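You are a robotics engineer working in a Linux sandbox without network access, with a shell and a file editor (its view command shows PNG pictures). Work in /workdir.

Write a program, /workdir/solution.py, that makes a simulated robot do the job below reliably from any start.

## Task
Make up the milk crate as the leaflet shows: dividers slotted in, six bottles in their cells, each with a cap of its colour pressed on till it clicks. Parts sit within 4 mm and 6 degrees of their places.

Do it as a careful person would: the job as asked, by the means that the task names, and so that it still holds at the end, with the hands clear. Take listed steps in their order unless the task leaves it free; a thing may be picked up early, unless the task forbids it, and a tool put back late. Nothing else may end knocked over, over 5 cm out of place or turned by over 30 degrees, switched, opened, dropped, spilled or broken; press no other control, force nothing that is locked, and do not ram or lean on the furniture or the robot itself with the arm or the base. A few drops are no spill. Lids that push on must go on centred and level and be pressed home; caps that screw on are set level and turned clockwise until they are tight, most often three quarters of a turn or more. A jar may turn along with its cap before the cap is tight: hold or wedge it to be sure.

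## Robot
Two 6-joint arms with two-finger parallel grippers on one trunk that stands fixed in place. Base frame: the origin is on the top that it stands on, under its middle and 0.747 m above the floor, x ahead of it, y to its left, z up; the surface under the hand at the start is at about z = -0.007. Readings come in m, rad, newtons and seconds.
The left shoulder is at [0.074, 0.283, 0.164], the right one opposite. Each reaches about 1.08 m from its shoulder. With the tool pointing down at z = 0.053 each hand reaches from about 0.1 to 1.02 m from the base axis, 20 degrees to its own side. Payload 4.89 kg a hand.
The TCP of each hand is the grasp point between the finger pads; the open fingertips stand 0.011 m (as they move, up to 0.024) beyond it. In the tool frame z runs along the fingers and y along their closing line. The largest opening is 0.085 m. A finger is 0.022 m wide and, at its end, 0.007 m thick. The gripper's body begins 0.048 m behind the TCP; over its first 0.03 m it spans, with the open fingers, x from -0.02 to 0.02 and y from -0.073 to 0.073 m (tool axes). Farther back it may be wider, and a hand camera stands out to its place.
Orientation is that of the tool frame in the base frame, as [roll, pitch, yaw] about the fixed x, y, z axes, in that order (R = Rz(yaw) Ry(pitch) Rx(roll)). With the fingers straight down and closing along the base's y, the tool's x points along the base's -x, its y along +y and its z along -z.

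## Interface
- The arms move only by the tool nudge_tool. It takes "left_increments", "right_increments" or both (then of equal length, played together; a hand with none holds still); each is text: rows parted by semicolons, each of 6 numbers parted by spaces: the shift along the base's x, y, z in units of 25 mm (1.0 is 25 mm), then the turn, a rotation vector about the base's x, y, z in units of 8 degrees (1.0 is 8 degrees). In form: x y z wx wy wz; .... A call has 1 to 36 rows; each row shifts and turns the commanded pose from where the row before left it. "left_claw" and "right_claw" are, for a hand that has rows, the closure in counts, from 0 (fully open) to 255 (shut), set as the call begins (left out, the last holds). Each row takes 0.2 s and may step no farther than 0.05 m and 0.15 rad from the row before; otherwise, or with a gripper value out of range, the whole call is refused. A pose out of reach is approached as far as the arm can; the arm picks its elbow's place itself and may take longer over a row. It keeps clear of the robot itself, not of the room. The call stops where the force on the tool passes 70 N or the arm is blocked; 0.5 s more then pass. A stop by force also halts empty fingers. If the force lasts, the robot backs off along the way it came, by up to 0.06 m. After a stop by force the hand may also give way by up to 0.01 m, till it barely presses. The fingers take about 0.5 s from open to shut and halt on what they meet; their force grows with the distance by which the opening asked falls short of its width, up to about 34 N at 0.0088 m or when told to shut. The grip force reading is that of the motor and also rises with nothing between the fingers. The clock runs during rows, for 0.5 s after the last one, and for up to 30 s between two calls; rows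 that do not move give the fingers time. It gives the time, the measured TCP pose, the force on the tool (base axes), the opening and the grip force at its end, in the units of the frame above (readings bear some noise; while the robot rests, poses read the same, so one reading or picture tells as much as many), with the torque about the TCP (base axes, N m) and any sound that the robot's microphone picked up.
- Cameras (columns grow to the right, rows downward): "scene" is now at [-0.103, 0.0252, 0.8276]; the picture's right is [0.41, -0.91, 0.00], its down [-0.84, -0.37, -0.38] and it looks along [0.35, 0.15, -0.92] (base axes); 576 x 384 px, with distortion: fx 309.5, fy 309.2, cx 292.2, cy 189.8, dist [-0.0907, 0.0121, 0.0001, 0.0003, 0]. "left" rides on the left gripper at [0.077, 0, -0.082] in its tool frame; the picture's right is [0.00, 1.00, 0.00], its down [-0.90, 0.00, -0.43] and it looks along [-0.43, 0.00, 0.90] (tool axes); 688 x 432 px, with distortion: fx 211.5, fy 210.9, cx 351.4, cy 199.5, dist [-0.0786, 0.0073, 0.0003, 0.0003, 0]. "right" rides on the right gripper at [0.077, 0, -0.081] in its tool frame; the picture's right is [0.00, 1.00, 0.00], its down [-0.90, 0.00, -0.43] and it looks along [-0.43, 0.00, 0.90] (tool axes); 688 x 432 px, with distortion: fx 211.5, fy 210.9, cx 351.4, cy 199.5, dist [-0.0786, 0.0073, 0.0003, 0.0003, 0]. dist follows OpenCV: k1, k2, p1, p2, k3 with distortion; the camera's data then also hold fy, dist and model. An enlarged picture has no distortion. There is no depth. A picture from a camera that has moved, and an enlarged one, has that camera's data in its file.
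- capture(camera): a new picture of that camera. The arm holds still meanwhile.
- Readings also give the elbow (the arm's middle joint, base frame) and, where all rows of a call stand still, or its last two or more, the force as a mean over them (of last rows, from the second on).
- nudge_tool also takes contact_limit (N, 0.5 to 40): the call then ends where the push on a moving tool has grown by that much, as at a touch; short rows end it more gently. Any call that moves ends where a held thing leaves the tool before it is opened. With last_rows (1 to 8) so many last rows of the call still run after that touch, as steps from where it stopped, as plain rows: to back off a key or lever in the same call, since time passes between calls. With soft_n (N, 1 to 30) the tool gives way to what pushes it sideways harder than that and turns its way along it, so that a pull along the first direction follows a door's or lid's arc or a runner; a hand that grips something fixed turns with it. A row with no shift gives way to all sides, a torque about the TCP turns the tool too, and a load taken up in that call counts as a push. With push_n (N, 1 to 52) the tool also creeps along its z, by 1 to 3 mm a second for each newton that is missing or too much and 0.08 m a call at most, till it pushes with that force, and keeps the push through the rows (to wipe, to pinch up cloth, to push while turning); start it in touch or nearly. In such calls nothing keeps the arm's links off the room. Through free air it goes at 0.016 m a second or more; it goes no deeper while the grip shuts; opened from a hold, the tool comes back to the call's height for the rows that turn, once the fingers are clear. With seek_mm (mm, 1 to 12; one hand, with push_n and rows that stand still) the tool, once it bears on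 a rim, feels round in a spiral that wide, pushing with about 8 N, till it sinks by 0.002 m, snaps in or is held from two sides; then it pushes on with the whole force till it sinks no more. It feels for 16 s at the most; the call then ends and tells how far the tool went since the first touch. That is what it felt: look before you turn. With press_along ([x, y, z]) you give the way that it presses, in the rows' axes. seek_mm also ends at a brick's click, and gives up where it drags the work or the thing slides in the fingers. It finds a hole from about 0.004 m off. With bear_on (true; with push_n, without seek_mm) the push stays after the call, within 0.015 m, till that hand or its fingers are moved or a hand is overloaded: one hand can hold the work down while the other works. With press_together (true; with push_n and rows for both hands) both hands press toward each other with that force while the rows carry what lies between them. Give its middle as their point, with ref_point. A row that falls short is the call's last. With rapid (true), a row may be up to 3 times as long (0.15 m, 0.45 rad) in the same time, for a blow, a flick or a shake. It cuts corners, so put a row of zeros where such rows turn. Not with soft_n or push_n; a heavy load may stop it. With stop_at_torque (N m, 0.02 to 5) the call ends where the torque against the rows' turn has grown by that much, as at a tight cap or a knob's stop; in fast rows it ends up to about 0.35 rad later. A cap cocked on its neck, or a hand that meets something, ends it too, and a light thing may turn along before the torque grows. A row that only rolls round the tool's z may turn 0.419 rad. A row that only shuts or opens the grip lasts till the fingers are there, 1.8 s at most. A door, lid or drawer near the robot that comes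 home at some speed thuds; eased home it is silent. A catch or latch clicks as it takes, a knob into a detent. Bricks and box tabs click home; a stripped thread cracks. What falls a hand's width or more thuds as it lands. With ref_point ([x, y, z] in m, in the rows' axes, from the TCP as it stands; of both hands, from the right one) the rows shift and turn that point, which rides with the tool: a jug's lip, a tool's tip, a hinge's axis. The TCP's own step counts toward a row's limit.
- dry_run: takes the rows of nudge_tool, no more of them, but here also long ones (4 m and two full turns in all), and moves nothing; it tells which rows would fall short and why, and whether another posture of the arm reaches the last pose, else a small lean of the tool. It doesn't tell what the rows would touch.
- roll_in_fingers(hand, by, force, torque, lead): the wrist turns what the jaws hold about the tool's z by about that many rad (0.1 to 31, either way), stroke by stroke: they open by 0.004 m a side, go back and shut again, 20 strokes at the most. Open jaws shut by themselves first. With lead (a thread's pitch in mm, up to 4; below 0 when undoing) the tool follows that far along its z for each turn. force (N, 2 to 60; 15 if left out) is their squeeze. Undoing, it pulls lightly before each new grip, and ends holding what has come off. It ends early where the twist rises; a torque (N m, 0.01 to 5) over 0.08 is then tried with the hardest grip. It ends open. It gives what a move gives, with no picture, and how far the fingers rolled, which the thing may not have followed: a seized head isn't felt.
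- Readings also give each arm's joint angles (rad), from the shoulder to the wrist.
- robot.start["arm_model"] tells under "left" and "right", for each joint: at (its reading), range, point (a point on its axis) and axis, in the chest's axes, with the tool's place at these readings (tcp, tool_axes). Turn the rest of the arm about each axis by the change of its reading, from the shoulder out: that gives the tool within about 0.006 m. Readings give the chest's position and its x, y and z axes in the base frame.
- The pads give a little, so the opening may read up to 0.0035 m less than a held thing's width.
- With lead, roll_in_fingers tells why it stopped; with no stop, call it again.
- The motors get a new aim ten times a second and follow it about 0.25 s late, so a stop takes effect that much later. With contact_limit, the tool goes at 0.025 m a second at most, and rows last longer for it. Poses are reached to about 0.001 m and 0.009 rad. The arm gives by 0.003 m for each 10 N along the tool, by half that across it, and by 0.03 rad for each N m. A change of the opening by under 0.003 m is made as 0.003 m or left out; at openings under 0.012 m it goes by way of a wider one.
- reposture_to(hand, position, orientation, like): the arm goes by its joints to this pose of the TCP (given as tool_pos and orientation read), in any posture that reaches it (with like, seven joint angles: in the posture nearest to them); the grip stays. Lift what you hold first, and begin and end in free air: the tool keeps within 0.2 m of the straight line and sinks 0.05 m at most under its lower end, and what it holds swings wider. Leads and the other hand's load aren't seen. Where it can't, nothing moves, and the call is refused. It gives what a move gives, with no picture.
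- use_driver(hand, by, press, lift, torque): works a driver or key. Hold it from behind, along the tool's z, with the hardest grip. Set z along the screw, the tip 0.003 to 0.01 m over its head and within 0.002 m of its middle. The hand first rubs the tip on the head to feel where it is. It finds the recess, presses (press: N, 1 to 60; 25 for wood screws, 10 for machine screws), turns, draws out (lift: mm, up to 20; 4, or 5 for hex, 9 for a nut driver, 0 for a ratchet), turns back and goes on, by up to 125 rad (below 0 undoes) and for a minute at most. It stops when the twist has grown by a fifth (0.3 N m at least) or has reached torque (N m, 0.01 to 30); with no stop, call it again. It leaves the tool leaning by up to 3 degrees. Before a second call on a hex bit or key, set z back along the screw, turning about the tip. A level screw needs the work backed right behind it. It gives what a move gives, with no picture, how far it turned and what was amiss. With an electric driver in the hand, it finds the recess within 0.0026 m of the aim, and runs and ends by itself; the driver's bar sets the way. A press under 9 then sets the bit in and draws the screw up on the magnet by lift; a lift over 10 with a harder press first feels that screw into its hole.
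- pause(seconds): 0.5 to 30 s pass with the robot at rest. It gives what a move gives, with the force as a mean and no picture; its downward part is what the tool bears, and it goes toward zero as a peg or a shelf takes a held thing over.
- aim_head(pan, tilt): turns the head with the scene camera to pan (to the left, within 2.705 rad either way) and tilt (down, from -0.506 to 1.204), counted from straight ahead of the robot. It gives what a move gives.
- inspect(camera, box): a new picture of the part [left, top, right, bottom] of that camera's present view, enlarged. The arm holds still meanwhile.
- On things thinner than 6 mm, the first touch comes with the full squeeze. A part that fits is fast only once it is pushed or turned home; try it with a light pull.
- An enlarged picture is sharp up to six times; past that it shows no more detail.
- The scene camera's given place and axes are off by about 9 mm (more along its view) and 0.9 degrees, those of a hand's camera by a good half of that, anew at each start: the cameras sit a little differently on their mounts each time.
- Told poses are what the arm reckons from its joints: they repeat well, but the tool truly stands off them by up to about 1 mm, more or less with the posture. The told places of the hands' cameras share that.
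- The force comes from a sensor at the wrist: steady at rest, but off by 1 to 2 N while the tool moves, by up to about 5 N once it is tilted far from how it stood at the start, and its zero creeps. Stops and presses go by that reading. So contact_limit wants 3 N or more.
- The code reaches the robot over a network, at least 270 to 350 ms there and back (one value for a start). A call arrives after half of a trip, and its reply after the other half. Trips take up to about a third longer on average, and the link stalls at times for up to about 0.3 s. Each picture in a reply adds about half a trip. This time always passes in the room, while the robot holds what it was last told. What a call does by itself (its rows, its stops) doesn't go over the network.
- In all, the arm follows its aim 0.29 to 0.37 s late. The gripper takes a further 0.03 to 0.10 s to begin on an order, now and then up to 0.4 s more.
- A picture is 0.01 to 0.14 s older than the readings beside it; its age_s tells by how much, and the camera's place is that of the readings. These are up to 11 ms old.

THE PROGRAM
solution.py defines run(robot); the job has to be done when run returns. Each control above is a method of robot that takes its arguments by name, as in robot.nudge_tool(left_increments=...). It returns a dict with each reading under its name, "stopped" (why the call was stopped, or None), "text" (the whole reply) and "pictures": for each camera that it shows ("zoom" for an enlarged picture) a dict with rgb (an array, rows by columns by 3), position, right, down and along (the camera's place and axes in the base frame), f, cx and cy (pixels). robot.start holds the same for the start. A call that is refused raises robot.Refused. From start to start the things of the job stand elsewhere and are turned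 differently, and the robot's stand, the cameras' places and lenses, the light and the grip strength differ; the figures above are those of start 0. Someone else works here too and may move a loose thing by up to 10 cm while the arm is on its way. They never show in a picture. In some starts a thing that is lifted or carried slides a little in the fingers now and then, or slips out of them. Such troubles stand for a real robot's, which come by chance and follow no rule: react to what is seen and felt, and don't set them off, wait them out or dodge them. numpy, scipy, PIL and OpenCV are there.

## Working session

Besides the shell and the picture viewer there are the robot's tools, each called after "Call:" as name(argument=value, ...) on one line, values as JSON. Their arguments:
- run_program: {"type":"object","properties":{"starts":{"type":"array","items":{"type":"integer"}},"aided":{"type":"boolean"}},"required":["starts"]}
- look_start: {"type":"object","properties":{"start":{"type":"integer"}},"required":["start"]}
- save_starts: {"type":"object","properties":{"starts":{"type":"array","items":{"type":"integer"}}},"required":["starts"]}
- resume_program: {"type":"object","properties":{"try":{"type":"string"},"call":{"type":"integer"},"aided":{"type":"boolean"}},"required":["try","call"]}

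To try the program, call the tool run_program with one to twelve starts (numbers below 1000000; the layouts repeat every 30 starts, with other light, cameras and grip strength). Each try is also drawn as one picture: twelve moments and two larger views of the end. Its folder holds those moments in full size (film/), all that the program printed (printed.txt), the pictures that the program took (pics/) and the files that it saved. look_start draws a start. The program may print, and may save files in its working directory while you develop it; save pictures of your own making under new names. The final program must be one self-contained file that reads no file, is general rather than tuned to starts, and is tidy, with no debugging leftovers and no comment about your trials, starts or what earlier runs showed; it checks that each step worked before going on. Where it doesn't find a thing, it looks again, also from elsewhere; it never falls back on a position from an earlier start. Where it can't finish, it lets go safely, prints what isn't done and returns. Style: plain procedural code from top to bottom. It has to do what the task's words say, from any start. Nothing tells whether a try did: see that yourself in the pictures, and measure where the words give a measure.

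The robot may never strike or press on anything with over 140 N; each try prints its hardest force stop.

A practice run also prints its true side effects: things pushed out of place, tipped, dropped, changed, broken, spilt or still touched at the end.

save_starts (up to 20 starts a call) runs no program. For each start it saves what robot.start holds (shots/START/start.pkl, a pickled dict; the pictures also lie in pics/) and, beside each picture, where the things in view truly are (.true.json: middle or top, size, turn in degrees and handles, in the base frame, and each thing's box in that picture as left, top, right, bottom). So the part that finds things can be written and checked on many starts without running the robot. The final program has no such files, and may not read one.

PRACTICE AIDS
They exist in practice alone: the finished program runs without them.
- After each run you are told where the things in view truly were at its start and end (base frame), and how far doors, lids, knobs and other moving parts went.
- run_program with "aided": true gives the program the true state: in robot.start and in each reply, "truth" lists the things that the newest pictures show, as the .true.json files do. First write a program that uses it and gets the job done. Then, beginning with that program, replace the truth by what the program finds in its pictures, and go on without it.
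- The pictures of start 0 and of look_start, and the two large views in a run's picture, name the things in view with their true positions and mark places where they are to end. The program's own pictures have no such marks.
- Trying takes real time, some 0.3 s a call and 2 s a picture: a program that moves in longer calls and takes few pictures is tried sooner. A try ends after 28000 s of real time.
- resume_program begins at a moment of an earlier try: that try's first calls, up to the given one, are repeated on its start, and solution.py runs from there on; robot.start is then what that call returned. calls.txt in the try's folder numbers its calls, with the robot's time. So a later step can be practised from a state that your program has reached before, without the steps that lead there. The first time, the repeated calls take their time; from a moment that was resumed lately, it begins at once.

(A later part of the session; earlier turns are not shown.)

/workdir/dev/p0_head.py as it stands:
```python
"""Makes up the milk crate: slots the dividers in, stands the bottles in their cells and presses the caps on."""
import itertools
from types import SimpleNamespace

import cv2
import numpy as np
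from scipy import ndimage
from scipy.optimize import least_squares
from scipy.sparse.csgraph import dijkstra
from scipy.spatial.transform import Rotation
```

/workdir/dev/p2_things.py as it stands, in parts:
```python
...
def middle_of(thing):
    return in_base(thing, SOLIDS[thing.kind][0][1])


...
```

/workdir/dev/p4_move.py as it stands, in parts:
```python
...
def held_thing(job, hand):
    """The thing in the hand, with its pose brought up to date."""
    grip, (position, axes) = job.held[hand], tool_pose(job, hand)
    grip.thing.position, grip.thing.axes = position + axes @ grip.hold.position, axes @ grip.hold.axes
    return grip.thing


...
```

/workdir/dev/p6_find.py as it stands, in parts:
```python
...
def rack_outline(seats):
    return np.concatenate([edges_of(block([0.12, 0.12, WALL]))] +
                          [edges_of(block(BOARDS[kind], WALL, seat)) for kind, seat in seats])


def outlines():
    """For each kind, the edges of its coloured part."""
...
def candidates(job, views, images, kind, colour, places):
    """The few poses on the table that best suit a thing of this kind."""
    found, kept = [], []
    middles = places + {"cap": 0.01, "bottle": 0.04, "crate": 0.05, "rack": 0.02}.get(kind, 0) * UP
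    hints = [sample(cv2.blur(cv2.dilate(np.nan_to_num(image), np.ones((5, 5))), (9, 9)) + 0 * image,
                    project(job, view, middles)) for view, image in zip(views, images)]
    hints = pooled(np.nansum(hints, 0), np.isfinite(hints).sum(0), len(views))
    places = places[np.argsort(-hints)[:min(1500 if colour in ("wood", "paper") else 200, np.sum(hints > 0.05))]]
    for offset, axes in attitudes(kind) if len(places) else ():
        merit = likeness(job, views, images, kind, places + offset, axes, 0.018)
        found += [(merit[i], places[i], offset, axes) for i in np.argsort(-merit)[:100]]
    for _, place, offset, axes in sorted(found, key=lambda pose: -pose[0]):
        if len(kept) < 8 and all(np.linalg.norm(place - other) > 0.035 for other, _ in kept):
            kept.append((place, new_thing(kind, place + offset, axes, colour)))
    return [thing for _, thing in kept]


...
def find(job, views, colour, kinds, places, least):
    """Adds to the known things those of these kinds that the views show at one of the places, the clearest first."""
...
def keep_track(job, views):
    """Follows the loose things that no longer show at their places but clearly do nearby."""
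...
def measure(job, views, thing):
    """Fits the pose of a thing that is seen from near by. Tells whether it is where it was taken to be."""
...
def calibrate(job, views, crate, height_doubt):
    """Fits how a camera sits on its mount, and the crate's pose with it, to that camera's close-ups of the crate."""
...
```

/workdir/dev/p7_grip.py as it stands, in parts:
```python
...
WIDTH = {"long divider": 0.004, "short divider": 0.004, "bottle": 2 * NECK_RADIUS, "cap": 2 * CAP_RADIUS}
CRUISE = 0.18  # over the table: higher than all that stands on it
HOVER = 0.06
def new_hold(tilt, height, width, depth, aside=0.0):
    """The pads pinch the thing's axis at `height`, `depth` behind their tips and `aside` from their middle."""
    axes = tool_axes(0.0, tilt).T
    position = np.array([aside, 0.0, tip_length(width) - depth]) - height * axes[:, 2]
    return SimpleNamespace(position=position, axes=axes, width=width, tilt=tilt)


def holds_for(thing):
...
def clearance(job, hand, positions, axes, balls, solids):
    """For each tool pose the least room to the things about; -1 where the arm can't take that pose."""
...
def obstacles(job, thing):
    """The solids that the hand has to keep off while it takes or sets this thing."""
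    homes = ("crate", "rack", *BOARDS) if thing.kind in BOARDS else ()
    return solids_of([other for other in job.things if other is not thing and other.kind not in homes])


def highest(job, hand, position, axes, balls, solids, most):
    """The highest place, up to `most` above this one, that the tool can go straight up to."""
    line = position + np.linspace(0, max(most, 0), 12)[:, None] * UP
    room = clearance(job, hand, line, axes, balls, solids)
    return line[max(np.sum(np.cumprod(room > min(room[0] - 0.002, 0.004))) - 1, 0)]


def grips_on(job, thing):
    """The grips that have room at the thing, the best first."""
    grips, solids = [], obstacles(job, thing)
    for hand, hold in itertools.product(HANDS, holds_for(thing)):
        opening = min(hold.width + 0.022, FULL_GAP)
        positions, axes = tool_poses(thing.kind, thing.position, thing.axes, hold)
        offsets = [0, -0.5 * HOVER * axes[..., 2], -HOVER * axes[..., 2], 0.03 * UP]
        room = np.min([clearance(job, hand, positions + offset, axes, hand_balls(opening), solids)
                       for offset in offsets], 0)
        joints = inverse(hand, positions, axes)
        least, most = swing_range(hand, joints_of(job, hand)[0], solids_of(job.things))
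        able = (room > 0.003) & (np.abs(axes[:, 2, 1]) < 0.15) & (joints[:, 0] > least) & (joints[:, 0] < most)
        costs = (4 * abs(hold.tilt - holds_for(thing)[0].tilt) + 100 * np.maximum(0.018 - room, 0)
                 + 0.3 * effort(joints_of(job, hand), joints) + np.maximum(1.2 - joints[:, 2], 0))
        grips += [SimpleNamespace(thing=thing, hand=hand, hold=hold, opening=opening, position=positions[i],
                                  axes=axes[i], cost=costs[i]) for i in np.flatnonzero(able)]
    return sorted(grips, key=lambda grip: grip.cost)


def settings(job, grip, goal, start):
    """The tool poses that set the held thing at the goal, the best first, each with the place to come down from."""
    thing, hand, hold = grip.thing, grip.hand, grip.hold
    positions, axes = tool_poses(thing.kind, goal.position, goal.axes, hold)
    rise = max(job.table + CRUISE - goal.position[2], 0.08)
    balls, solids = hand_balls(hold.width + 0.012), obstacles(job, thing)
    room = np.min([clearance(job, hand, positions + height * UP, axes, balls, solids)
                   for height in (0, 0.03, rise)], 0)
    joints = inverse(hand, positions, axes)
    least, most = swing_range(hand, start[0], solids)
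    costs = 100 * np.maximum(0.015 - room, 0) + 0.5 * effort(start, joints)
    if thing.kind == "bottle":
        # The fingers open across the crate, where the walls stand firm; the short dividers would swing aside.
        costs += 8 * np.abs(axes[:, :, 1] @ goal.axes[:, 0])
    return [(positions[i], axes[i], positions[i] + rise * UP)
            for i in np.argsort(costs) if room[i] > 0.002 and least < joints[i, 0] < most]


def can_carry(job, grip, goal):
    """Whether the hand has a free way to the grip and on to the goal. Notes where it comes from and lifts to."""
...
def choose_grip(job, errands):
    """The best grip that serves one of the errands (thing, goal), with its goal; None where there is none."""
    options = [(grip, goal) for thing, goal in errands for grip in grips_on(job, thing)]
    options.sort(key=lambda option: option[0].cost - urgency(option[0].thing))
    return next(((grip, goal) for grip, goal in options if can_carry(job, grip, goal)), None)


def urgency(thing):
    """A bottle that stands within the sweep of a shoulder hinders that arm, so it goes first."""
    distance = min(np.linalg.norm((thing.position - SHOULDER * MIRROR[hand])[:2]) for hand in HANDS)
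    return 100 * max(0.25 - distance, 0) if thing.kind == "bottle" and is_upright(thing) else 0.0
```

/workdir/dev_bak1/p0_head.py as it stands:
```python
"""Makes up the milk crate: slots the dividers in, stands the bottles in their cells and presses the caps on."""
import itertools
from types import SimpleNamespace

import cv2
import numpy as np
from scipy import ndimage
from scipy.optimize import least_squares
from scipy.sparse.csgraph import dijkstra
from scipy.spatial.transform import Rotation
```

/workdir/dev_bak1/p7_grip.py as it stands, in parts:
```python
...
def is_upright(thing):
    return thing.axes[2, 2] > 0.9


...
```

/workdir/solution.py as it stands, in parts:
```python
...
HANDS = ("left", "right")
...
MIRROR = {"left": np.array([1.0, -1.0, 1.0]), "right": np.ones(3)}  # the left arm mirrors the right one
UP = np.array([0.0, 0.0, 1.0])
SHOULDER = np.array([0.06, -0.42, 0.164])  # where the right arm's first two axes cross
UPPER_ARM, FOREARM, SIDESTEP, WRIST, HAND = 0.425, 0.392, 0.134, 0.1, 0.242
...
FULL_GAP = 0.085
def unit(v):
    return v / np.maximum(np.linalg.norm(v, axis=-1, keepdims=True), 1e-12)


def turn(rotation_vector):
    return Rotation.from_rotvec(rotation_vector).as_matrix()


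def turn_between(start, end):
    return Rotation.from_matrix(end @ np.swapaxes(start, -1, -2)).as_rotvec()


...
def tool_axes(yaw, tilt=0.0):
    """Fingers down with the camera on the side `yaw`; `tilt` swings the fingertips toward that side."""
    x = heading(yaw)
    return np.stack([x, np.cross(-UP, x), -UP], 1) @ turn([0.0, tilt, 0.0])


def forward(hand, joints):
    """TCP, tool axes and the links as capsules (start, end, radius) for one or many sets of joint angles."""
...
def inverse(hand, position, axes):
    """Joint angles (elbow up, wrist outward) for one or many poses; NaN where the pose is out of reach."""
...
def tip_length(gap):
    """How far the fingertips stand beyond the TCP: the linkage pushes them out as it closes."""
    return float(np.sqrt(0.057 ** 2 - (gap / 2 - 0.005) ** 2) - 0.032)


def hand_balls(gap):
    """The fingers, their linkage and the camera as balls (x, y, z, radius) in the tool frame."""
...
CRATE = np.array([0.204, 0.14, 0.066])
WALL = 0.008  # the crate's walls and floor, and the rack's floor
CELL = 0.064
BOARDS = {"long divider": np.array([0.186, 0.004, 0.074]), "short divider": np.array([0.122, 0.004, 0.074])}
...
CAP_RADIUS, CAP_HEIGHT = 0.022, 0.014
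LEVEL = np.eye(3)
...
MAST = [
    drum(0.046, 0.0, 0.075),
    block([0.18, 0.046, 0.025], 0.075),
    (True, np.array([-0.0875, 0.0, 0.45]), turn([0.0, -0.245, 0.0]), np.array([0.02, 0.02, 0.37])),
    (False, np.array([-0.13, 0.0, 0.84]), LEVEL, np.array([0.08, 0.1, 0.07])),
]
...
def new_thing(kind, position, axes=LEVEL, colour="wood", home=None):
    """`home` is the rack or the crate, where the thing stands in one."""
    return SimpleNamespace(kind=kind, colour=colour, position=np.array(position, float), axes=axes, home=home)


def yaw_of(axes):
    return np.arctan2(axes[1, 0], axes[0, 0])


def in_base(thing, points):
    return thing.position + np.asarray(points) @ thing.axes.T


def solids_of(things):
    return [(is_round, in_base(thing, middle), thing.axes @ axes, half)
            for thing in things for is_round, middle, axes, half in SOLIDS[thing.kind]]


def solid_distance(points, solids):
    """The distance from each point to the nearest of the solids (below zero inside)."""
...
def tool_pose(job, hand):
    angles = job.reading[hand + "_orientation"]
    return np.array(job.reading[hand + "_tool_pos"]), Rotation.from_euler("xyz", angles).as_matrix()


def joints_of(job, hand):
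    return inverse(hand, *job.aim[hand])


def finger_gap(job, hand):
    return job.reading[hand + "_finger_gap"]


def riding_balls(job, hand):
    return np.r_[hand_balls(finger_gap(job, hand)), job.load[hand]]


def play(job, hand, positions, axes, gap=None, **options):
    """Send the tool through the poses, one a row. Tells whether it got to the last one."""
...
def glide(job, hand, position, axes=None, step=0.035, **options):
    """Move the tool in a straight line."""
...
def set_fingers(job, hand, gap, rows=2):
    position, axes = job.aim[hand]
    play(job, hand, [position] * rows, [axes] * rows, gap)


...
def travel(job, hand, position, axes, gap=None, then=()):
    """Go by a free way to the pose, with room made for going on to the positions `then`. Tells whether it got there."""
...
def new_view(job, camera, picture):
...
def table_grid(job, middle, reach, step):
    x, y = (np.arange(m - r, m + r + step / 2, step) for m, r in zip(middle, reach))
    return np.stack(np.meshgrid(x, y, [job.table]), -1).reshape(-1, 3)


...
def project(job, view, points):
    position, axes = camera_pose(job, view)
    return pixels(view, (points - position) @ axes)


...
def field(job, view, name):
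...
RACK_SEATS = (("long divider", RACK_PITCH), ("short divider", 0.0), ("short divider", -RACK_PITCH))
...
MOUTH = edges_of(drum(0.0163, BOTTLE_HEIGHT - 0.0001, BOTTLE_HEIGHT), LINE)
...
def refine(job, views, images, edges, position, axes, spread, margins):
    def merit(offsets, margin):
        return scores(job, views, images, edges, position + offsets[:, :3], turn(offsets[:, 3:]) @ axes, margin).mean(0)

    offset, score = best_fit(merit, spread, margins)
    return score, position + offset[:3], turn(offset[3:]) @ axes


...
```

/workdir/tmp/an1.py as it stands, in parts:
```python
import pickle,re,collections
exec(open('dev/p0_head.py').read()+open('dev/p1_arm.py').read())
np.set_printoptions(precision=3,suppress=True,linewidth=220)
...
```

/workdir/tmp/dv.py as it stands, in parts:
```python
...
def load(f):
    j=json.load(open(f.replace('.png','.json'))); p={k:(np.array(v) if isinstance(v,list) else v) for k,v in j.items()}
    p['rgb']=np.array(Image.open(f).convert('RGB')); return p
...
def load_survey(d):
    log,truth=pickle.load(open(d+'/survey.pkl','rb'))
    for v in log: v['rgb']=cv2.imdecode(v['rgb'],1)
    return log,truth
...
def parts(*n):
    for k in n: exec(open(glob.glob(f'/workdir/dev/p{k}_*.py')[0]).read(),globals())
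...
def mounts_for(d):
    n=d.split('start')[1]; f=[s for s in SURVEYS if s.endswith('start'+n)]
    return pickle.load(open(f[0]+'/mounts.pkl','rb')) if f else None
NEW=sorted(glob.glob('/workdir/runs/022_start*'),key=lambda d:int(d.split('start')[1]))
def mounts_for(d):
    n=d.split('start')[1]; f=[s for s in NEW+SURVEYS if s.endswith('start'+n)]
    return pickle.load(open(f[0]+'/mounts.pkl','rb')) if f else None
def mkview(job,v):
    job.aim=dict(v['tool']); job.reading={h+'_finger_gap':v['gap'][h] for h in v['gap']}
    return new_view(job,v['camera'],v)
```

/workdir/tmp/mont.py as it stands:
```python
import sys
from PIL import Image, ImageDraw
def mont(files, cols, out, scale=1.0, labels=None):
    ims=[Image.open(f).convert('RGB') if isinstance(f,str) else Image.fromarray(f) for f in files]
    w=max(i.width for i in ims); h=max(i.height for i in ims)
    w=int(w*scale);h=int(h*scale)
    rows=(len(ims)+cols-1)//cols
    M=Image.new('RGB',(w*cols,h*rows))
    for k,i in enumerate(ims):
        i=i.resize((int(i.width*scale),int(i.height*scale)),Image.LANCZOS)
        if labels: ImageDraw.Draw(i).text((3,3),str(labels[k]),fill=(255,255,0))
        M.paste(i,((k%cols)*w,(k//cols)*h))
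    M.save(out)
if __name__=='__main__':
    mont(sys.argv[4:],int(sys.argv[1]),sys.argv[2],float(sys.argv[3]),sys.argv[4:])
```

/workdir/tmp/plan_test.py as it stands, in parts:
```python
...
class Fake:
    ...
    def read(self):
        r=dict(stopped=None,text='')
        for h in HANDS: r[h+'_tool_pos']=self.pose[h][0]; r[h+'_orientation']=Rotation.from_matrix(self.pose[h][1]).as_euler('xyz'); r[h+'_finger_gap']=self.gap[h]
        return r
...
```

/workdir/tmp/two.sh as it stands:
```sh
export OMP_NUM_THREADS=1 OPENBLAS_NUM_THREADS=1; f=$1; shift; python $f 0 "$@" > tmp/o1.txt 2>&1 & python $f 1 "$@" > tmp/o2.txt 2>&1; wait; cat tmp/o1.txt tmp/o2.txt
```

```bash
cd /workdir && cat > dev/p8_survey.py <<'E'
# ---------------------------------------------------------------- looking round

COLUMNS = {"blue": -CELL, "green": 0.0, "red": CELL}  # along the crate, as the leaflet has them
STOCK = [("paper", ["leaflet"]), ("wood", ["crate"]), ("wood", ["rack"]), ("wood", [kind for kind, _ in RACK_SEATS]),
         *((colour, ["bottle", "cap"] * 2) for colour in COLUMNS)]
LOOKING_HEIGHT = 0.38
VANTAGES = (((0.46, -0.12), np.pi, 0.4), ((0.14, -0.1), -np.pi / 2, 0.3), ((0.25, -0.66), np.pi / 2, 0.45))
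# Close-ups of the crate, as the tool's turn, its tilt and its distance.
CLOSE_UPS = ((-1.6, -0.5, 0.22), (-1.6, 0, 0.3), (-1.6, 0, 0.09), (1.6, 0, 0.09), (1.6, 0, 0.3), (1.6, -0.5, 0.22))


def look(job, camera):
    return new_view(job, camera, job.robot.capture(camera=camera)["pictures"][camera])


def look_closely(job, view, points):
    places = project(job, view, points)
    box = np.r_[np.maximum(places.min(0) - 12, 0), np.minimum(places.max(0) + 12, view.rgb.shape[1::-1])]
    reply = job.robot.inspect(camera=view.camera, box=[int(side) for side in box])
    return new_view(job, view.camera, reply["pictures"]["zoom"])


def known(job, kind):
    return next((thing for thing in job.things if thing.kind == kind), None)


def forget(job, thing):
    job.things = [other for other in job.things if other is not thing]


def missing(job, colour, kinds):
    things = job.things + [grip.thing for grip in job.held.values() if grip]
    return list((Counter(kinds) - Counter(thing.kind for thing in things if thing.colour == colour)).elements())


def take_stock(job, views, least):
    """Finds in the views what is not known yet. Tells whether all is known then."""
    for colour, kinds in STOCK:
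        wanted = missing(job, colour, kinds)
        if not wanted or kinds[0] in BOARDS and not known(job, "rack"):
            continue
        if colour == "paper":
            places = table_grid(job, (0.45, 0.0), (0.25, 0.4), 0.015)
        elif colour == "wood":
            places = table_grid(job, (0.35, 0.0), (0.3, 0.55), 0.015)
        else:
            places = table_grid(job, TABLE_MIDDLE, TABLE_REACH - 0.03, 0.01)
        find(job, views, colour, wanted, places, least)
        rack = known(job, "rack")
        if rack and wanted == ["rack"]:
            job.things += [new_thing(kind, in_base(rack, [0.0, seat, WALL]), rack.axes, home=rack)
                           for kind, seat in RACK_SEATS]
    return not any(missing(job, *entry) for entry in STOCK)


def overview(job):
    """Views of the whole table. The shoulders don't turn for them, since a bottle may stand unseen in their sweep."""
    free = [hand for hand in HANDS if not job.held[hand]]
    for hand in free:
        rise(job, hand, LOOKING_HEIGHT)
        travel(job, hand, *forward(hand, [joints_of(job, hand)[0], -0.2, 1.63, 1.18, np.pi / 2, 0.0])[:2], FULL_GAP)
    views = [look(job, camera) for camera in job.mounts]
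    for hand, target in itertools.product(free, ((0.0, -0.5, 0.0), (0.1, 0.2, 0.0))):
        knuckle = job.aim[hand][0] - HAND * job.aim[hand][1][:, 2]
        way = target * MIRROR[hand] - knuckle
        axes = tool_axes(np.arctan2(way[1], way[0]), 0.75)
        if travel(job, hand, knuckle + HAND * axes[:, 2], axes):
            views.append(look(job, hand))
    return views


def search(job, least=0.4):
    """Looks from more and more places till all things are known. Returns the views."""
    views = overview(job)
    keep_track(job, views)
    complete = take_stock(job, views, least)
    for (place, yaw, tilt), hand in itertools.product(VANTAGES, HANDS):
        pose = [*place, LOOKING_HEIGHT] * MIRROR[hand], tool_axes(yaw * MIRROR[hand][1], tilt)
        if not complete and not job.held[hand] and travel(job, hand, *pose):
            views += [look(job, hand), look(job, "scene")]
            complete = take_stock(job, views, least) or take_stock(job, views[-2:], 0.55)
    return views


def calibrate_hand(job, hand):
    """Takes the close-ups of the crate that tell how this hand's camera sits. Returns the wide views from there."""
    crate, views, close_ups = known(job, "crate"), [], []
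    top = in_base(crate, CRATE[2] * UP)
    swing = inverse(hand, top, tool_axes(np.pi))[0]
    for spin, tilt, distance in CLOSE_UPS:
        axes = tool_axes(np.pi + MIRROR[hand][1] * (swing + spin), tilt)
        if any(travel(job, hand, top - (distance + more) * axes[:, 2], axes, FULL_GAP) for more in (0, 0.04, 0.08)):
            views.append(look(job, hand))
            keep_track(job, views[-1:])
            close_ups.append(look_closely(job, views[-1], in_base(crate, CRATE_CORNERS)))
    if close_ups and calibrate(job, close_ups, crate, 0.0005 if job.calibrated else 0.01):
        job.calibrated.append(hand)
        for thing in job.things:
            if crate is not thing and crate is not thing.home:
                thing.position = thing.position + (crate.position[2] - job.table) * UP
        job.table = crate.position[2]
    return views


def survey(job):
    """Finds all things roughly, calibrates the hands' cameras, and then finds them anew in all that was seen."""
    job.reading = job.robot.aim_head(pan=0.0, tilt=1.2)
    views = search(job, 0.25)
    crate = known(job, "crate")
    if crate:
        for hand in HANDS:
            views += calibrate_hand(job, hand)
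        job.things = [crate]
        if not take_stock(job, views, 0.35):
            search(job)


E
cat > dev/p9_handle.py <<'E'
# ---------------------------------------------------------------- taking and setting
# A place is a pose in the frame of its home, the crate or the rack; without a home it is a pose on the table.

TOUCH = 4.0  # newtons
CAP_SEAT = 0.136  # the foot of a cap that is home, over the foot of its bottle
PRESS_GAP = 0.016


def occupant(job, kind, position):
    """The thing of this kind that has been set in the crate there."""
    return next((thing for thing in job.things if thing.kind == kind and thing.home is known(job, "crate") and
                 np.linalg.norm((thing.position - position)[:2]) < 0.025), None)


def goal_of(job, place):
    """The place in the base frame. A cap's place follows its bottle."""
    if place.home is None:
        return place
    goal = new_thing(place.kind, in_base(place.home, place.position), place.home.axes @ place.axes, place.colour)
    bottle = occupant(job, "bottle", goal.position)
    if place.kind == "cap" and bottle:
        goal.position = bottle.position + CAP_SEAT * UP
    return goal


def place_of(thing):
    frame = thing.home or new_thing("table", np.zeros(3))
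    return new_thing(thing.kind, (thing.position - frame.position) @ frame.axes, frame.axes.T @ thing.axes,
                     thing.colour, thing.home)


def nearest_pose(job, hand, goal, hold):
    """The tool pose, nearest to the present one, at which a thing that is held so has the goal's pose."""
    spin = yaw_of(goal.axes.T @ job.aim[hand][1] @ hold.axes)
    axes = goal.axes @ turn((np.pi * round(spin / np.pi) if goal.kind in BOARDS else spin) * UP) @ hold.axes.T
    return goal.position - axes @ hold.position, axes


def is_holding(job, hand):
    width = job.held[hand].hold.width
    return abs(finger_gap(job, hand) - width) < min(0.005, 0.6 * width)


def feel(job, hand, position, step):
    """Goes to the position or till something is touched. Tells how far short of it the tool stays."""
    glide(job, hand, position, step=step, contact_limit=TOUCH)
    return np.linalg.norm(job.aim[hand][0] - position)


def note_rack(job):
    rack = known(job, "rack")
    job.outlines["rack"] = rack_outline([(thing.kind, place_of(thing).position[1])
                                         for thing in job.things if thing.home is rack])


def close_in(job, grip):
    """Brings the open hand over the thing, looking till it is sure of it. Returns the position to grip at, or None."""
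    hand, thing = grip.hand, grip.thing
    planned = middle_of(thing)
    for looks in range(5):
        before, views = middle_of(thing), [look(job, hand)]
        keep_track(job, views)
        if not measure(job, views, thing.home if thing.home and thing.kind in BOARDS else thing):
            if thing.home is None:
                forget(job, thing)
            search(job)
            return None
        position, axes = nearest_pose(job, hand, thing, grip.hold)
        room = clearance(job, hand, position[None], axes, hand_balls(grip.opening), obstacles(job, thing))[0]
        if room < 0.001 or np.linalg.norm(middle_of(thing) - planned) > 0.015:
            break
        glide(job, hand, position - HOVER * axes[:, 2], axes)
        if looks and np.linalg.norm(middle_of(thing) - before) < 0.003:
            return position
    rise(job, hand, grip.lookout[2])
    return None


def take(job, grip):
    """Grips the thing and lifts it. Tells whether the fingers closed on it."""
    hand = grip.hand
    if not travel(job, hand, grip.lookout, grip.axes, grip.opening, [grip.position, grip.lifted]):
        return False
    position = close_in(job, grip)
    if position is None:
        return False
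    hover = job.aim[hand][0]
    job.held[hand] = grip
    if feel(job, hand, position, 0.005) < 0.004:
        set_fingers(job, hand, 0.0, 3)
    if not is_holding(job, hand):
        job.held[hand] = None
        set_fingers(job, hand, grip.opening)
        glide(job, hand, hover)
        rise(job, hand, grip.lookout[2])
        return False
    forget(job, grip.thing)
    note_rack(job)
    if glide(job, hand, position + 0.025 * UP, step=0.01):
        rise(job, hand, grip.lifted[2])
    return True


def measure_hold(job, view, grip):
    """Fits where a cap or a bottle's neck lies between the fingers: it may have slid there."""
    thing, (position, axes) = held_thing(job, grip.hand), tool_pose(job, grip.hand)
    name, edges, pitch = (thing.colour, job.outlines["cap"], 0.02) if thing.kind == "cap" else ("dark line", MOUTH, 0)
    score, pose = refine(job, [view], [field(job, view, name)], edges, (thing.position, thing.axes),
                         [0.003, 0.0007, 0.003, 0, pitch, 0], (0.008, 0.0015), axes)
    if score > 0.3:
        grip.hold.position, grip.hold.axes = (pose[0] - position) @ axes * [1, 0, 1], axes.T @ pose[1]


def lower(job, hand, position):
    """Feels the held thing down into its seat, stepping away from an edge that it lands on. Tells whether it is in."""
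    grip, axes = job.held[hand], job.aim[hand][1]
    kind = grip.thing.kind
    mouth = {"cap": 0.01, "bottle": 0.074}.get(kind, CRATE[2] - WALL)
    twist = turn(0.35 * np.sign(joints_of(job, hand)[5]) * MIRROR[hand][1] * UP) if kind == "long divider" else LEVEL
    glide(job, hand, np.r_[position[:2], job.aim[hand][0][2]], twist @ axes)
    glide(job, hand, position + (0.02 if kind == "cap" else 0.083) * UP, step=0.02)
    if kind == "long divider" and feel(job, hand, position + (mouth - 0.007) * UP, 0.004) < 0.005:
        # It enters turned aside, where its ends have room to spare, and is straightened below the rim.
        glide(job, hand, job.aim[hand][0], axes)
    for _ in range(8):
        if not is_holding(job, hand):
            break
        if job.aim[hand][0][2] < position[2] + mouth - 0.012 or not feel(job, hand, position + (mouth - 0.012) * UP, 0.0015):
            feel(job, hand, position - 0.005 * UP, 0.004)
        touching, unloaded = job.aim[hand][0], np.array(job.reading[hand + "_torque"])
        if touching[2] < position[2] + (0.0055 if kind == "cap" else 0.008):
            return is_holding(job, hand)
        glide(job, hand, touching - 0.0015 * UP)
        lever = np.cross(UP, job.reading[hand + "_torque"] - unloaded)
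        position = position - 0.0013 * unit(lever)
        glide(job, hand, touching + 0.004 * UP)
        glide(job, hand, np.r_[position[:2], touching[2] + 0.004])
    return False


def release(job, hand, goal, home):
    grip, job.held[hand] = job.held[hand], None
    set_fingers(job, hand, grip.hold.width + 0.012)
    grip.thing.position, grip.thing.axes, grip.thing.home = goal.position, goal.axes, home
    job.things.append(grip.thing)
    note_rack(job)
    glide(job, hand, job.aim[hand][0] + 0.03 * UP, step=0.012)
    rise(job, hand, max(job.aim[hand][0][2] + 0.04, job.table + CRUISE))


def put(job, hand, place):
    """Carries the held thing to the place, sets it there and lets go. Tells whether that worked."""
    grip = job.held[hand]
    for _ in range(5):
        goal = goal_of(job, place)
        if not any(is_holding(job, hand) and travel(job, hand, over, axes, then=[position])
                   for position, axes, over in settings(job, grip, goal, joints_of(job, hand))[:8]):
            return False
        views = [look(job, hand)]
        if grip.hold.width in (WIDTH["bottle"], WIDTH["cap"]):
            measure_hold(job, views[0], grip)
        keep_track(job, views)
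        support = place.kind == "cap" and occupant(job, "bottle", goal.position) or place.home
        if support and not measure(job, views, support):
            search(job)
        elif np.linalg.norm(goal_of(job, place).position - goal.position) < 0.015:
            goal = goal_of(job, place)
            height = job.aim[hand][0][2]
            position, axes = nearest_pose(job, hand, goal, grip.hold)
            glide(job, hand, np.r_[position[:2], height], axes)
            if lower(job, hand, position):
                release(job, hand, goal, place.home)
                return True
            rise(job, hand, height)
    return False


def let_go(job, hand):
    """Empties the hand: what it still holds is set down on whatever is below."""
    if is_holding(job, hand):
        feel(job, hand, np.r_[job.aim[hand][0][:2], job.table + 0.02], 0.005)
    set_fingers(job, hand, job.held[hand].opening)
    job.held[hand] = None
    rise(job, hand, job.table + 0.3)


def press_home(job, hand, cap):
    """Presses on the middle of a cap with the fingertips till it clicks. Tells whether it is home."""
    finger = SimpleNamespace(thing=cap, hand=hand, hold=new_hold(0.0, CAP_HEIGHT, PRESS_GAP, 0.0))
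    if not any(travel(job, hand, position + 0.05 * UP, axes, then=[position])
               for position, axes, _ in settings(job, finger, cap, joints_of(job, hand))):
        return False
    seat = cap.position
    if not measure(job, [look(job, hand)], cap) or np.linalg.norm(cap.position - seat) > 0.008:
        return False
    position, axes = nearest_pose(job, hand, cap, finger.hold)
    glide(job, hand, position + 0.014 * UP, axes, step=0.012, gap=PRESS_GAP)
    job.heard = ""
    proud = feel(job, hand, position - 0.004 * UP, 0.002) - 0.004
    for force in (35, 52):
        if "snap" not in job.heard and proud < 0.007:
            play(job, hand, [job.aim[hand][0]] * 6, [axes] * 6, push_n=force)
    glide(job, hand, job.aim[hand][0] + 0.04 * UP, step=0.015)
    job.aim[hand] = np.r_[job.aim[hand][0][:2], tool_pose(job, hand)[0][2]], axes
    rise(job, hand, position[2] + 0.05)
    return "snap" in job.heard


def transfer(job, grip, place):
    hand, thing, origin = grip.hand, grip.thing, place_of(grip.thing)
    if not take(job, grip):
        return
    if put(job, hand, place):
        if thing.kind == "cap" and place.home and not press_home(job, hand, thing):
            thing.home = None
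        elif thing.kind == "bottle":
            measure(job, [look(job, hand)], thing)
    elif not put(job, hand, origin):
        let_go(job, hand)
        search(job)


E
cat > dev/pa_main.py <<'E'
# ---------------------------------------------------------------- the job


def steps_left(job):
    """The empty places of the crate, step by step as the leaflet has them."""
    crate, rows = known(job, "crate"), (CELL / 2, -CELL / 2)
    steps = [[new_thing("long divider", WALL * UP, home=crate)],
             [new_thing("short divider", [x, 0.0, WALL], turn(np.pi / 2 * UP), home=crate) for x in rows],
             *([new_thing("bottle", [x, y, WALL], LEVEL, colour, crate) for colour, x in COLUMNS.items()] for y in rows),
             [new_thing("cap", [x, y, WALL + CAP_SEAT], LEVEL, colour, crate) for colour, x in COLUMNS.items() for y in rows]]
    steps = [[place for place in step if not occupant(job, place.kind, goal_of(job, place).position)] for step in steps]
    return [step for step in steps if step]


def free_spots(job, thing):
    """A few places on the open table, well apart, that both hands are likely to reach."""
    spots = table_grid(job, (0.32, 0.0), (0.18, 0.36), 0.02)
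    room = solid_distance(spots + 0.03 * UP, solids_of([other for other in job.things if other is not thing]) + MAST)
    bases = np.min([np.linalg.norm((spots - SHOULDER * MIRROR[hand])[:, :2], axis=1) for hand in HANDS], 0)
    chosen = []
    for i in np.argsort(0.1 * np.abs(spots[:, 1]) - np.minimum(room, 0.11)):
        if room[i] > 0.06 and bases[i] > 0.28 and all(np.linalg.norm(spots[i] - spot) > 0.08 for spot in chosen):
            chosen.append(spots[i])
    return [new_thing(thing.kind, spot, LEVEL, thing.colour) for spot in chosen[:5]]


def advance(job, places):
    """Fills one of the places, or else stands up or brings nearer a thing for it. Tells whether there was a way."""
    loose = [thing for thing in job.things if thing.home is not known(job, "crate")]
    wanted = [(thing, place) for thing in loose for place in places
              if (thing.kind, thing.colour) == (place.kind, place.colour)]
    for errands in ([(thing, place) for thing, place in wanted if is_upright(thing)],
                    [(thing, spot) for thing in loose if thing.kind not in BOARDS and
                     any(thing is other for other, _ in wanted) for spot in free_spots(job, thing)]):
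        choice = choose_grip(job, errands)
        if choice:
            transfer(job, *choice)
            return True
    return False


def make_up(job):
    survey(job)
    idle = 0
    for _ in range(40):
        if not known(job, "crate") or not steps_left(job) or idle > 2:
            break
        for hand in HANDS:
            if hand not in job.calibrated:
                calibrate_hand(job, hand)
        if not advance(job, steps_left(job)[0]):
            idle += 1
            search(job)


def run(robot):
    job = SimpleNamespace(robot=robot, reading=robot.start, heard="", table=-0.005, things=[], outlines=outlines(),
                          held=dict.fromkeys(HANDS), gains={}, calibrated=[],
                          mounts={camera: np.zeros(6) for camera in ("scene", *HANDS)})
    job.aim = {hand: tool_pose(job, hand) for hand in HANDS}
    try:
        make_up(job)
    except robot.Refused as refusal:
        print("The robot refused a move:", refusal)
    for hand in HANDS:
        if job.held[hand]:
            let_go(job, hand)
        rise(job, hand, job.table + 0.3)
    if not known(job, "crate"):
        print("Not done: the crate was not found.")
    elif steps_left(job):
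        print("Not done:", ", ".join(f"{place.colour} {place.kind}" for step in steps_left(job) for place in step))
    else:
        print("The crate is made up.")
E
python - <<'E'
def sub(f,a,b,n=1):
    s=open(f).read(); assert a in s,(f,a); open(f,'w').write(s.replace(a,b))
sub('dev/p0_head.py','import itertools\n','import itertools\nfrom collections import Counter\n')
sub('dev/p7_grip.py','itertools.product(HANDS, holds_for(thing))','itertools.product(job.calibrated, holds_for(thing))')
sub('dev/p7_grip.py','''def grips_on(''','''def rise(job, hand, height):
    """Goes straight up to this height, or as near to it as the arm can."""
    position, axes = job.aim[hand]
    top = highest(job, hand, position, axes, riding_balls(job, hand), [], height - position[2])
    if top[2] > position[2] + 0.002:
        glide(job, hand, top)


def grips_on(''')
sub('dev/p7_grip.py','''    rise = max(job.table + CRUISE - goal.position[2], 0.08)
    balls, solids = hand_balls(hold.width + 0.012), obstacles(job, thing)
    room = np.min([clearance(job, hand, positions + height * UP, axes, balls, solids)
                   for height in (0, 0.03, rise)], 0)
''','''    # A cap waits back along the fingers, where it leaves the camera a view of the bottle's mouth.
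    over = positions - 0.09 * axes[..., 2] if goal.position[2] > 0.1 else positions + (CRUISE - WALL) * UP
    balls, solids = hand_balls(hold.width + 0.012), obstacles(job, thing)
    room = np.min([clearance(job, hand, at, axes, balls, solids) for at in (positions, positions + 0.03 * UP, over)], 0)
''')
sub('dev/p7_grip.py','''    return [(positions[i], axes[i], positions[i] + rise * UP)
            for i in np.argsort(costs) if room[i] > 0.002 and least < joints[i, 0] < most]''','''    return [(positions[i], axes[i], over[i]) for i in np.argsort(costs) if room[i] > 0.002 and least < joints[i, 0] < most]''')
sub('dev/p7_grip.py','''    """The best grip that serves one of the errands (thing, goal), with its goal; None where there is none."""
    options = [(grip, goal) for thing, goal in errands for grip in grips_on(job, thing)]
    options.sort(key=lambda option: option[0].cost - urgency(option[0].thing))
    return next(((grip, goal) for grip, goal in options if can_carry(job, grip, goal)), None)''','''    """The best grip that serves one of the errands (thing, place), with its place; None where there is none."""
    options = [(grip, place) for thing, place in errands for grip in grips_on(job, thing)]
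    options.sort(key=lambda option: option[0].cost - urgency(option[0].thing))
    return next(((grip, place) for grip, place in options if can_carry(job, grip, goal_of(job, place))), None)''')
E
cat > dev/w_trace.py <<'E'


# ======================= DEV WRAPPER (not part of the solution)
import pickle,time,copy,traceback
np.set_printoptions(precision=4,suppress=True,linewidth=200)
D=SimpleNamespace(log=[],truth=[],job=None,n=0,stack=[],cpu=time.process_time(),seen={})
def truth_things(truth):
    T=[]
    for t in truth:
        k=[k for k in ('cap','bottle','crate','long divider','short divider','rack') if k in t['name']]
        if not k: continue
        n=t['name']; col='green' if 'semi' in n or 'green' in n else 'blue' if 'whole' in n or 'blue' in n else 'red' if k[0] in('cap','bottle') else 'wood'
        o=new_thing(k[0],np.array(t['centre'])-t['size'][2]/2*UP,turn(np.radians(t['yaw'])*UP),col); o.tilt=t['tilt']; o.centre=np.array(t['centre']); o.h=t['size'][2]/2; T.append(o)
    return T
def say(*a): print('%6.1f #%d'%(D.job.reading['t'] if D.job else 0,D.n),' '*len(D.stack),*a)
def err(t,frame=LEVEL):
    c=[o for o in truth_things(D.truth) if o.kind==t.kind and o.colour==t.colour]
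    if not c: return '?'
    o=min(c,key=lambda o:np.linalg.norm(o.centre-in_base(t,o.h*UP))); e=(in_base(t,o.h*UP)-o.centre)@frame*1000
    y=np.degrees((yaw_of(t.axes@o.axes.T)+np.pi/2)%np.pi-np.pi/2)
    return 'err %.1f %.1f %.1f'%tuple(e)+(' yaw %.1f'%y if t.colour=='wood' else '')+(' tilt %d'%o.tilt if o.tilt else '')
class Spy:
    def __init__(s,r): s.r=r; s.start=r.start; s.Refused=r.Refused
    def __getattr__(s,name):
        def call(**k):
            r=getattr(s.r,name)(**k); D.n+=1
            if name=='capture': D.truth=r.get('truth',[])
            if r.get('stopped') and 'as much as was asked' not in r['stopped']: say('!STOP',r['stopped'])
            if 'out of reach' in r['text']: say('!REACH')
            if r.get('heard') and r['heard']!='snap': say('!HEARD',r['heard'])
            return r
        return call
def wrap(name,before=None,after=None):
    f=globals()[name]
    def g(*a,**k):
        c=before(*a,**k) if before else None
        D.stack.append(name)
        try: r=f(*a,**k)
        finally: D.stack.pop()
        if after: after(r,c,*a,**k)
        return r
    globals()[name]=g
def state(job): return pickle.dumps({k:v for k,v in vars(job).items() if k not in('robot','reading','outlines')}|{'reading':{k:v for k,v in job.reading.items() if k!='pictures'}})
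def _v(r,c,job,cam,pic):
    D.job=job; D.log.append(dict(pic,rgb=None,camera=cam,n=D.n,stack=list(D.stack),truth=D.truth,state=state(job)))
wrap('new_view',None,_v)
def _score(r,c,*a,**k): D.score=r[0]
wrap('refine',None,_score)
nm=lambda t:'%s %s'%(t.colour,t.kind) if t.colour!='wood' else t.kind
wrap('survey',lambda job:setattr(D,'job',job),lambda r,c,job:say('survey done, table %.4f cpu %.0f'%(job.table,time.process_time()-D.cpu)))
wrap('search',lambda job,*a:say('!SEARCH' if 'survey' not in D.stack or job.calibrated else 'search',[m for e in STOCK for m in missing(job,*e)] if job.things else ''))
wrap('take_stock',lambda job,*a:len(job.things),lambda r,c,job,v,l:say('stock',len(v),r,[m for e in STOCK for m in missing(job,*e)],[(nm(t),middle_of(t).round(3).tolist(),'' if is_upright(t) else 'lying') for t in job.things[c:] if c>1 or not is_upright(t)]))
wrap('calibrate',None,lambda r,c,job,v,crate,h:say('calibrate' if r else '!calibrate',v[0].camera,len(v),r,err(crate)))
wrap('find_again',lambda job,v,t,l:middle_of(t),lambda r,c,job,v,t,l:r and say('!MOVED',nm(t),c.round(3),middle_of(t).round(3),'' if is_upright(t) else 'lying',err(t)))
wrap('measure',lambda job,v,t:t.position,lambda r,c,job,v,t:say('measure' if r else '!measure',D.stack[-1],nm(t),'%.2f'%D.score,'by %.1f'%(1000*np.linalg.norm(t.position-c)),err(t,tool_pose(job,v[0].camera)[1]) if v[0].camera!='scene' else ''))
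wrap('measure_hold',lambda job,v,g:(g.hold.position,g.hold.axes),lambda r,c,job,v,g:say('hold',g.thing.kind,'%.2f'%D.score,'by',((g.hold.position-c[0])*1000).round(1),'%.1f'%np.degrees(turn_between(c[1],g.hold.axes)[1]),err(held_thing(job,g.hand),tool_pose(job,g.hand)[1])))
def _t(job,g,p): D.log.append(dict(n=D.n,state=state(job),stack=['transfer'])); say('---',nm(g.thing),g.hand,'tilt',g.hold.tilt,g.thing.position.round(3),'->',p.position.round(3),'' if p.home else 'ASIDE','cpu %.0f'%(time.process_time()-D.cpu))
wrap('transfer',_t)
wrap('feel',None,lambda r,c,job,h,p,s:r and say('touch',D.stack[-1],'short %.1f'%(r*1000),np.round(job.reading[h+'_force'],1),np.round(job.reading[h+'_torque'],3)))
for _n in ('take','put','lower','press_home','advance'): wrap(_n,None,lambda r,c,job,*a,_n=_n:r or say('!FAILED',_n,[round(finger_gap(job,h),4) for h in HANDS]))
wrap('close_in'); wrap('calibrate_hand'); wrap('let_go',lambda *a:say('!LETGO'))
def _p(r,c,job,h,P,A,gap=None,**k):
    if 'push_n' in k: say('push',k['push_n'],job.heard,'top %.1f'%(1000*(tool_pose(job,h)[0][2]-tip_length(PRESS_GAP)-job.table)))
    elif D.stack and D.stack[-1]=='lower' and len(P)==1 and job.reading[h+'_force'][2]>1.5: say('press',np.round(job.reading[h+'_force'],1),np.round(np.cross(UP,job.reading[h+'_torque'])@A[-1],3))
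wrap('play',None,_p)
_run=run
def run(robot):
    try: _run(Spy(robot))
    except Exception: print('!EXC',traceback.format_exc())
    say('end cpu %.0f'%(time.process_time()-D.cpu))
    pickle.dump(D.log,open('log.pkl','wb'))
    print('\n'*3000)
E
cat > mk.sh <<'E'
cd /workdir; cat dev/p?_*.py "$@" > solution.py; python -c "exec(open('solution.py').read())"
E
sh mk.sh dev/w_trace.py; wc -l dev/p?_*.py | tail -1
```

```text
 1413 total
```

```bash
cd /workdir && wc -l dev/p?_*.py && cat >> tmp/dv.py <<'E'
def allparts(): parts(*'0123456789a')
def new_job():
    return SimpleNamespace(table=-0.005,things=[],gains={},mounts={c:np.zeros(6) for c in ('scene','left','right')},held=dict.fromkeys(HANDS),outlines=outlines(),calibrated=list(HANDS))
def trace(d): return pickle.load(open(d+'/log.pkl','rb'))
def restore(d,v):
    job=SimpleNamespace(**pickle.loads(v['state']),outlines=outlines())
    if known(job,'rack'): note_rack(job)
    if 'camera' not in v: return job,None
    f=glob.glob('%s/pics/%03d_*.png'%(d,v['n']))[0]
    return job,new_view(job,v['camera'],dict(v,rgb=np.array(Image.open(f).convert('RGB'))))
E
cat > tmp/t1.py <<'E'
exec(open('tmp/dv.py').read())
allparts()
import time
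mode=sys.argv[2]
for d in NEW[int(sys.argv[1])::2]:
    log,truth=load_survey(d); job=new_job(); T=truth_things(truth); t0=time.time()
    if mode!='A': job.mounts=mounts_for(d); job.table=T[0].position[2]
    V=[mkview(job,v) for v in log if v['tag']!='S' and (v['tag'] in 'AB' or mode!='A' and 'dist' in v and v['camera']!='scene')]
    ok=take_stock(job,V,.25); out=d[-7:]+' %s'%ok
    for o in job.things:
        tt=[t for t in T if t.kind==o.kind and t.colour==o.colour and (t.tilt>45)==(o.axes[2,2]<.5)]
        h={'bottle':.073}.get(o.kind,0)
        if tt: out+=' %s%d'%(o.kind[:1] if o.axes[2,2]>.5 else 'L',min([np.linalg.norm((in_base(o,[0,0,h])-t.centre)[:2])*1000 for t in tt]))
        elif o.kind=='leaflet': out+=' %s'%o.position[:2].round(3)
    print(out,'%.0fs'%(time.time()-t0),flush=True)
E
sh tmp/two.sh tmp/t1.py A;  sh tmp/two.sh tmp/t1.py all
```

```text
   12 dev/p0_head.py
  110 dev/p1_arm.py
   98 dev/p2_things.py
  156 dev/p3_plan.py
   99 dev/p4_move.py
  169 dev/p5_see.py
  220 dev/p6_find.py
  136 dev/p7_grip.py
  117 dev/p8_survey.py
  222 dev/p9_handle.py
   74 dev/pa_main.py
 1413 total
_start0 True [0.556 0.019] c4 r2 l2 s2 s3 c2 c6 b3 b9 c5 c4 b4 b8 b6 c3 c3 b3 25s
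_start4 True [0.46  0.098] c3 l7 s7 s6 c3 c3 b1 b6 c4 c3 b6 b5 b19 L4 c4 c4 31s
_start7 True [ 0.522 -0.114] c7 l8 s8 s8 b6 c7 b8 c9 c9 b8 b10 c9 b7 c8 b8 c8 30s
start11 True [0.517 0.002] c8 l5 s5 s5 c6 c6 b5 b9 c7 c7 b7 b8 b4 b7 c6 c8 24s
start25 True [0.395 0.021] c4 r10 l10 s10 s10 c3 b4 c6 b5 c8 b6 c8 b7 b4 b7 c7 c5 24s
start36 True [ 0.515 -0.079] c1 l2 s2 s2 c2 c2 b1 L2 c4 b0 b0 c3 c2 c4 b3 b3 25s
_start2 True [ 0.496 -0.069] c4 r6 l6 s6 s6 c9 c7 b4 b3 c8 c4 b2 b4 b4 c6 c3 b11 30s
_start5 True [ 0.534 -0.007] c1 l1 s1 s2 c2 c0 b4 b3 b5 c0 c2 b7 b1 b4 c2 c2 26s
start10 True [0.517 0.067] c2 l1 s1 s1 b3 c5 b6 c5 c5 c4 b3 b5 b2 c4 c4 b4 29s
start16 True [ 0.456 -0.1  ] c4 l2 s3 s3 c5 b4 c12 b3 c2 c6 b8 b10 c2 b6 b8 c4 26s
start29 True [ 0.466 -0.042] c6 r4 l4 s4 s5 b5 b4 c1 c1 c7 c6 b7 b5 c5 b4 b6 c4 28s
start45 True [0.489 0.016] c4 l2 s2 s4 b6 c5 c6 b5 c5 c3 b11 b11 c6 L9 c2 b9 25s
Still running in the background as job /tmp/bash_jobs.1000/0d4d209d9ba7 (pid 6026).
```

```bash
cd /workdir && kill -- -$(cat /tmp/bash_jobs.1000/0d4d209d9ba7/pid); python - <<'E'
def sub(f,a,b,n=1):
    s=open(f).read(); assert a in s,(f,a); open(f,'w').write(s.replace(a,b))
sub('dev/p8_survey.py','''    crate = known(job, "crate")
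    if crate:
        for hand in HANDS:
            views += calibrate_hand(job, hand)
        job.things = [crate]
''','''    if known(job, "crate") and known(job, "rack"):
        for hand in HANDS:
            views += calibrate_hand(job, hand)
        measure(job, views, known(job, "rack"))
        job.things = [thing for thing in job.things if thing.colour not in COLUMNS]
''')
sub('dev/p6_find.py','1500 if colour in','800 if colour in')
E
cat > tmp/ed.py <<'E'
import glob
def sub(f,a,b):
    f=glob.glob('/workdir/dev/%s_*.py'%f)[0] if '/' not in f else f
    s=open(f).read(); assert s.count(a)==1,(f,s.count(a),a); open(f,'w').write(s.replace(a,b))
E
sh mk.sh dev/w_trace.py
```

```text
(no output)
```

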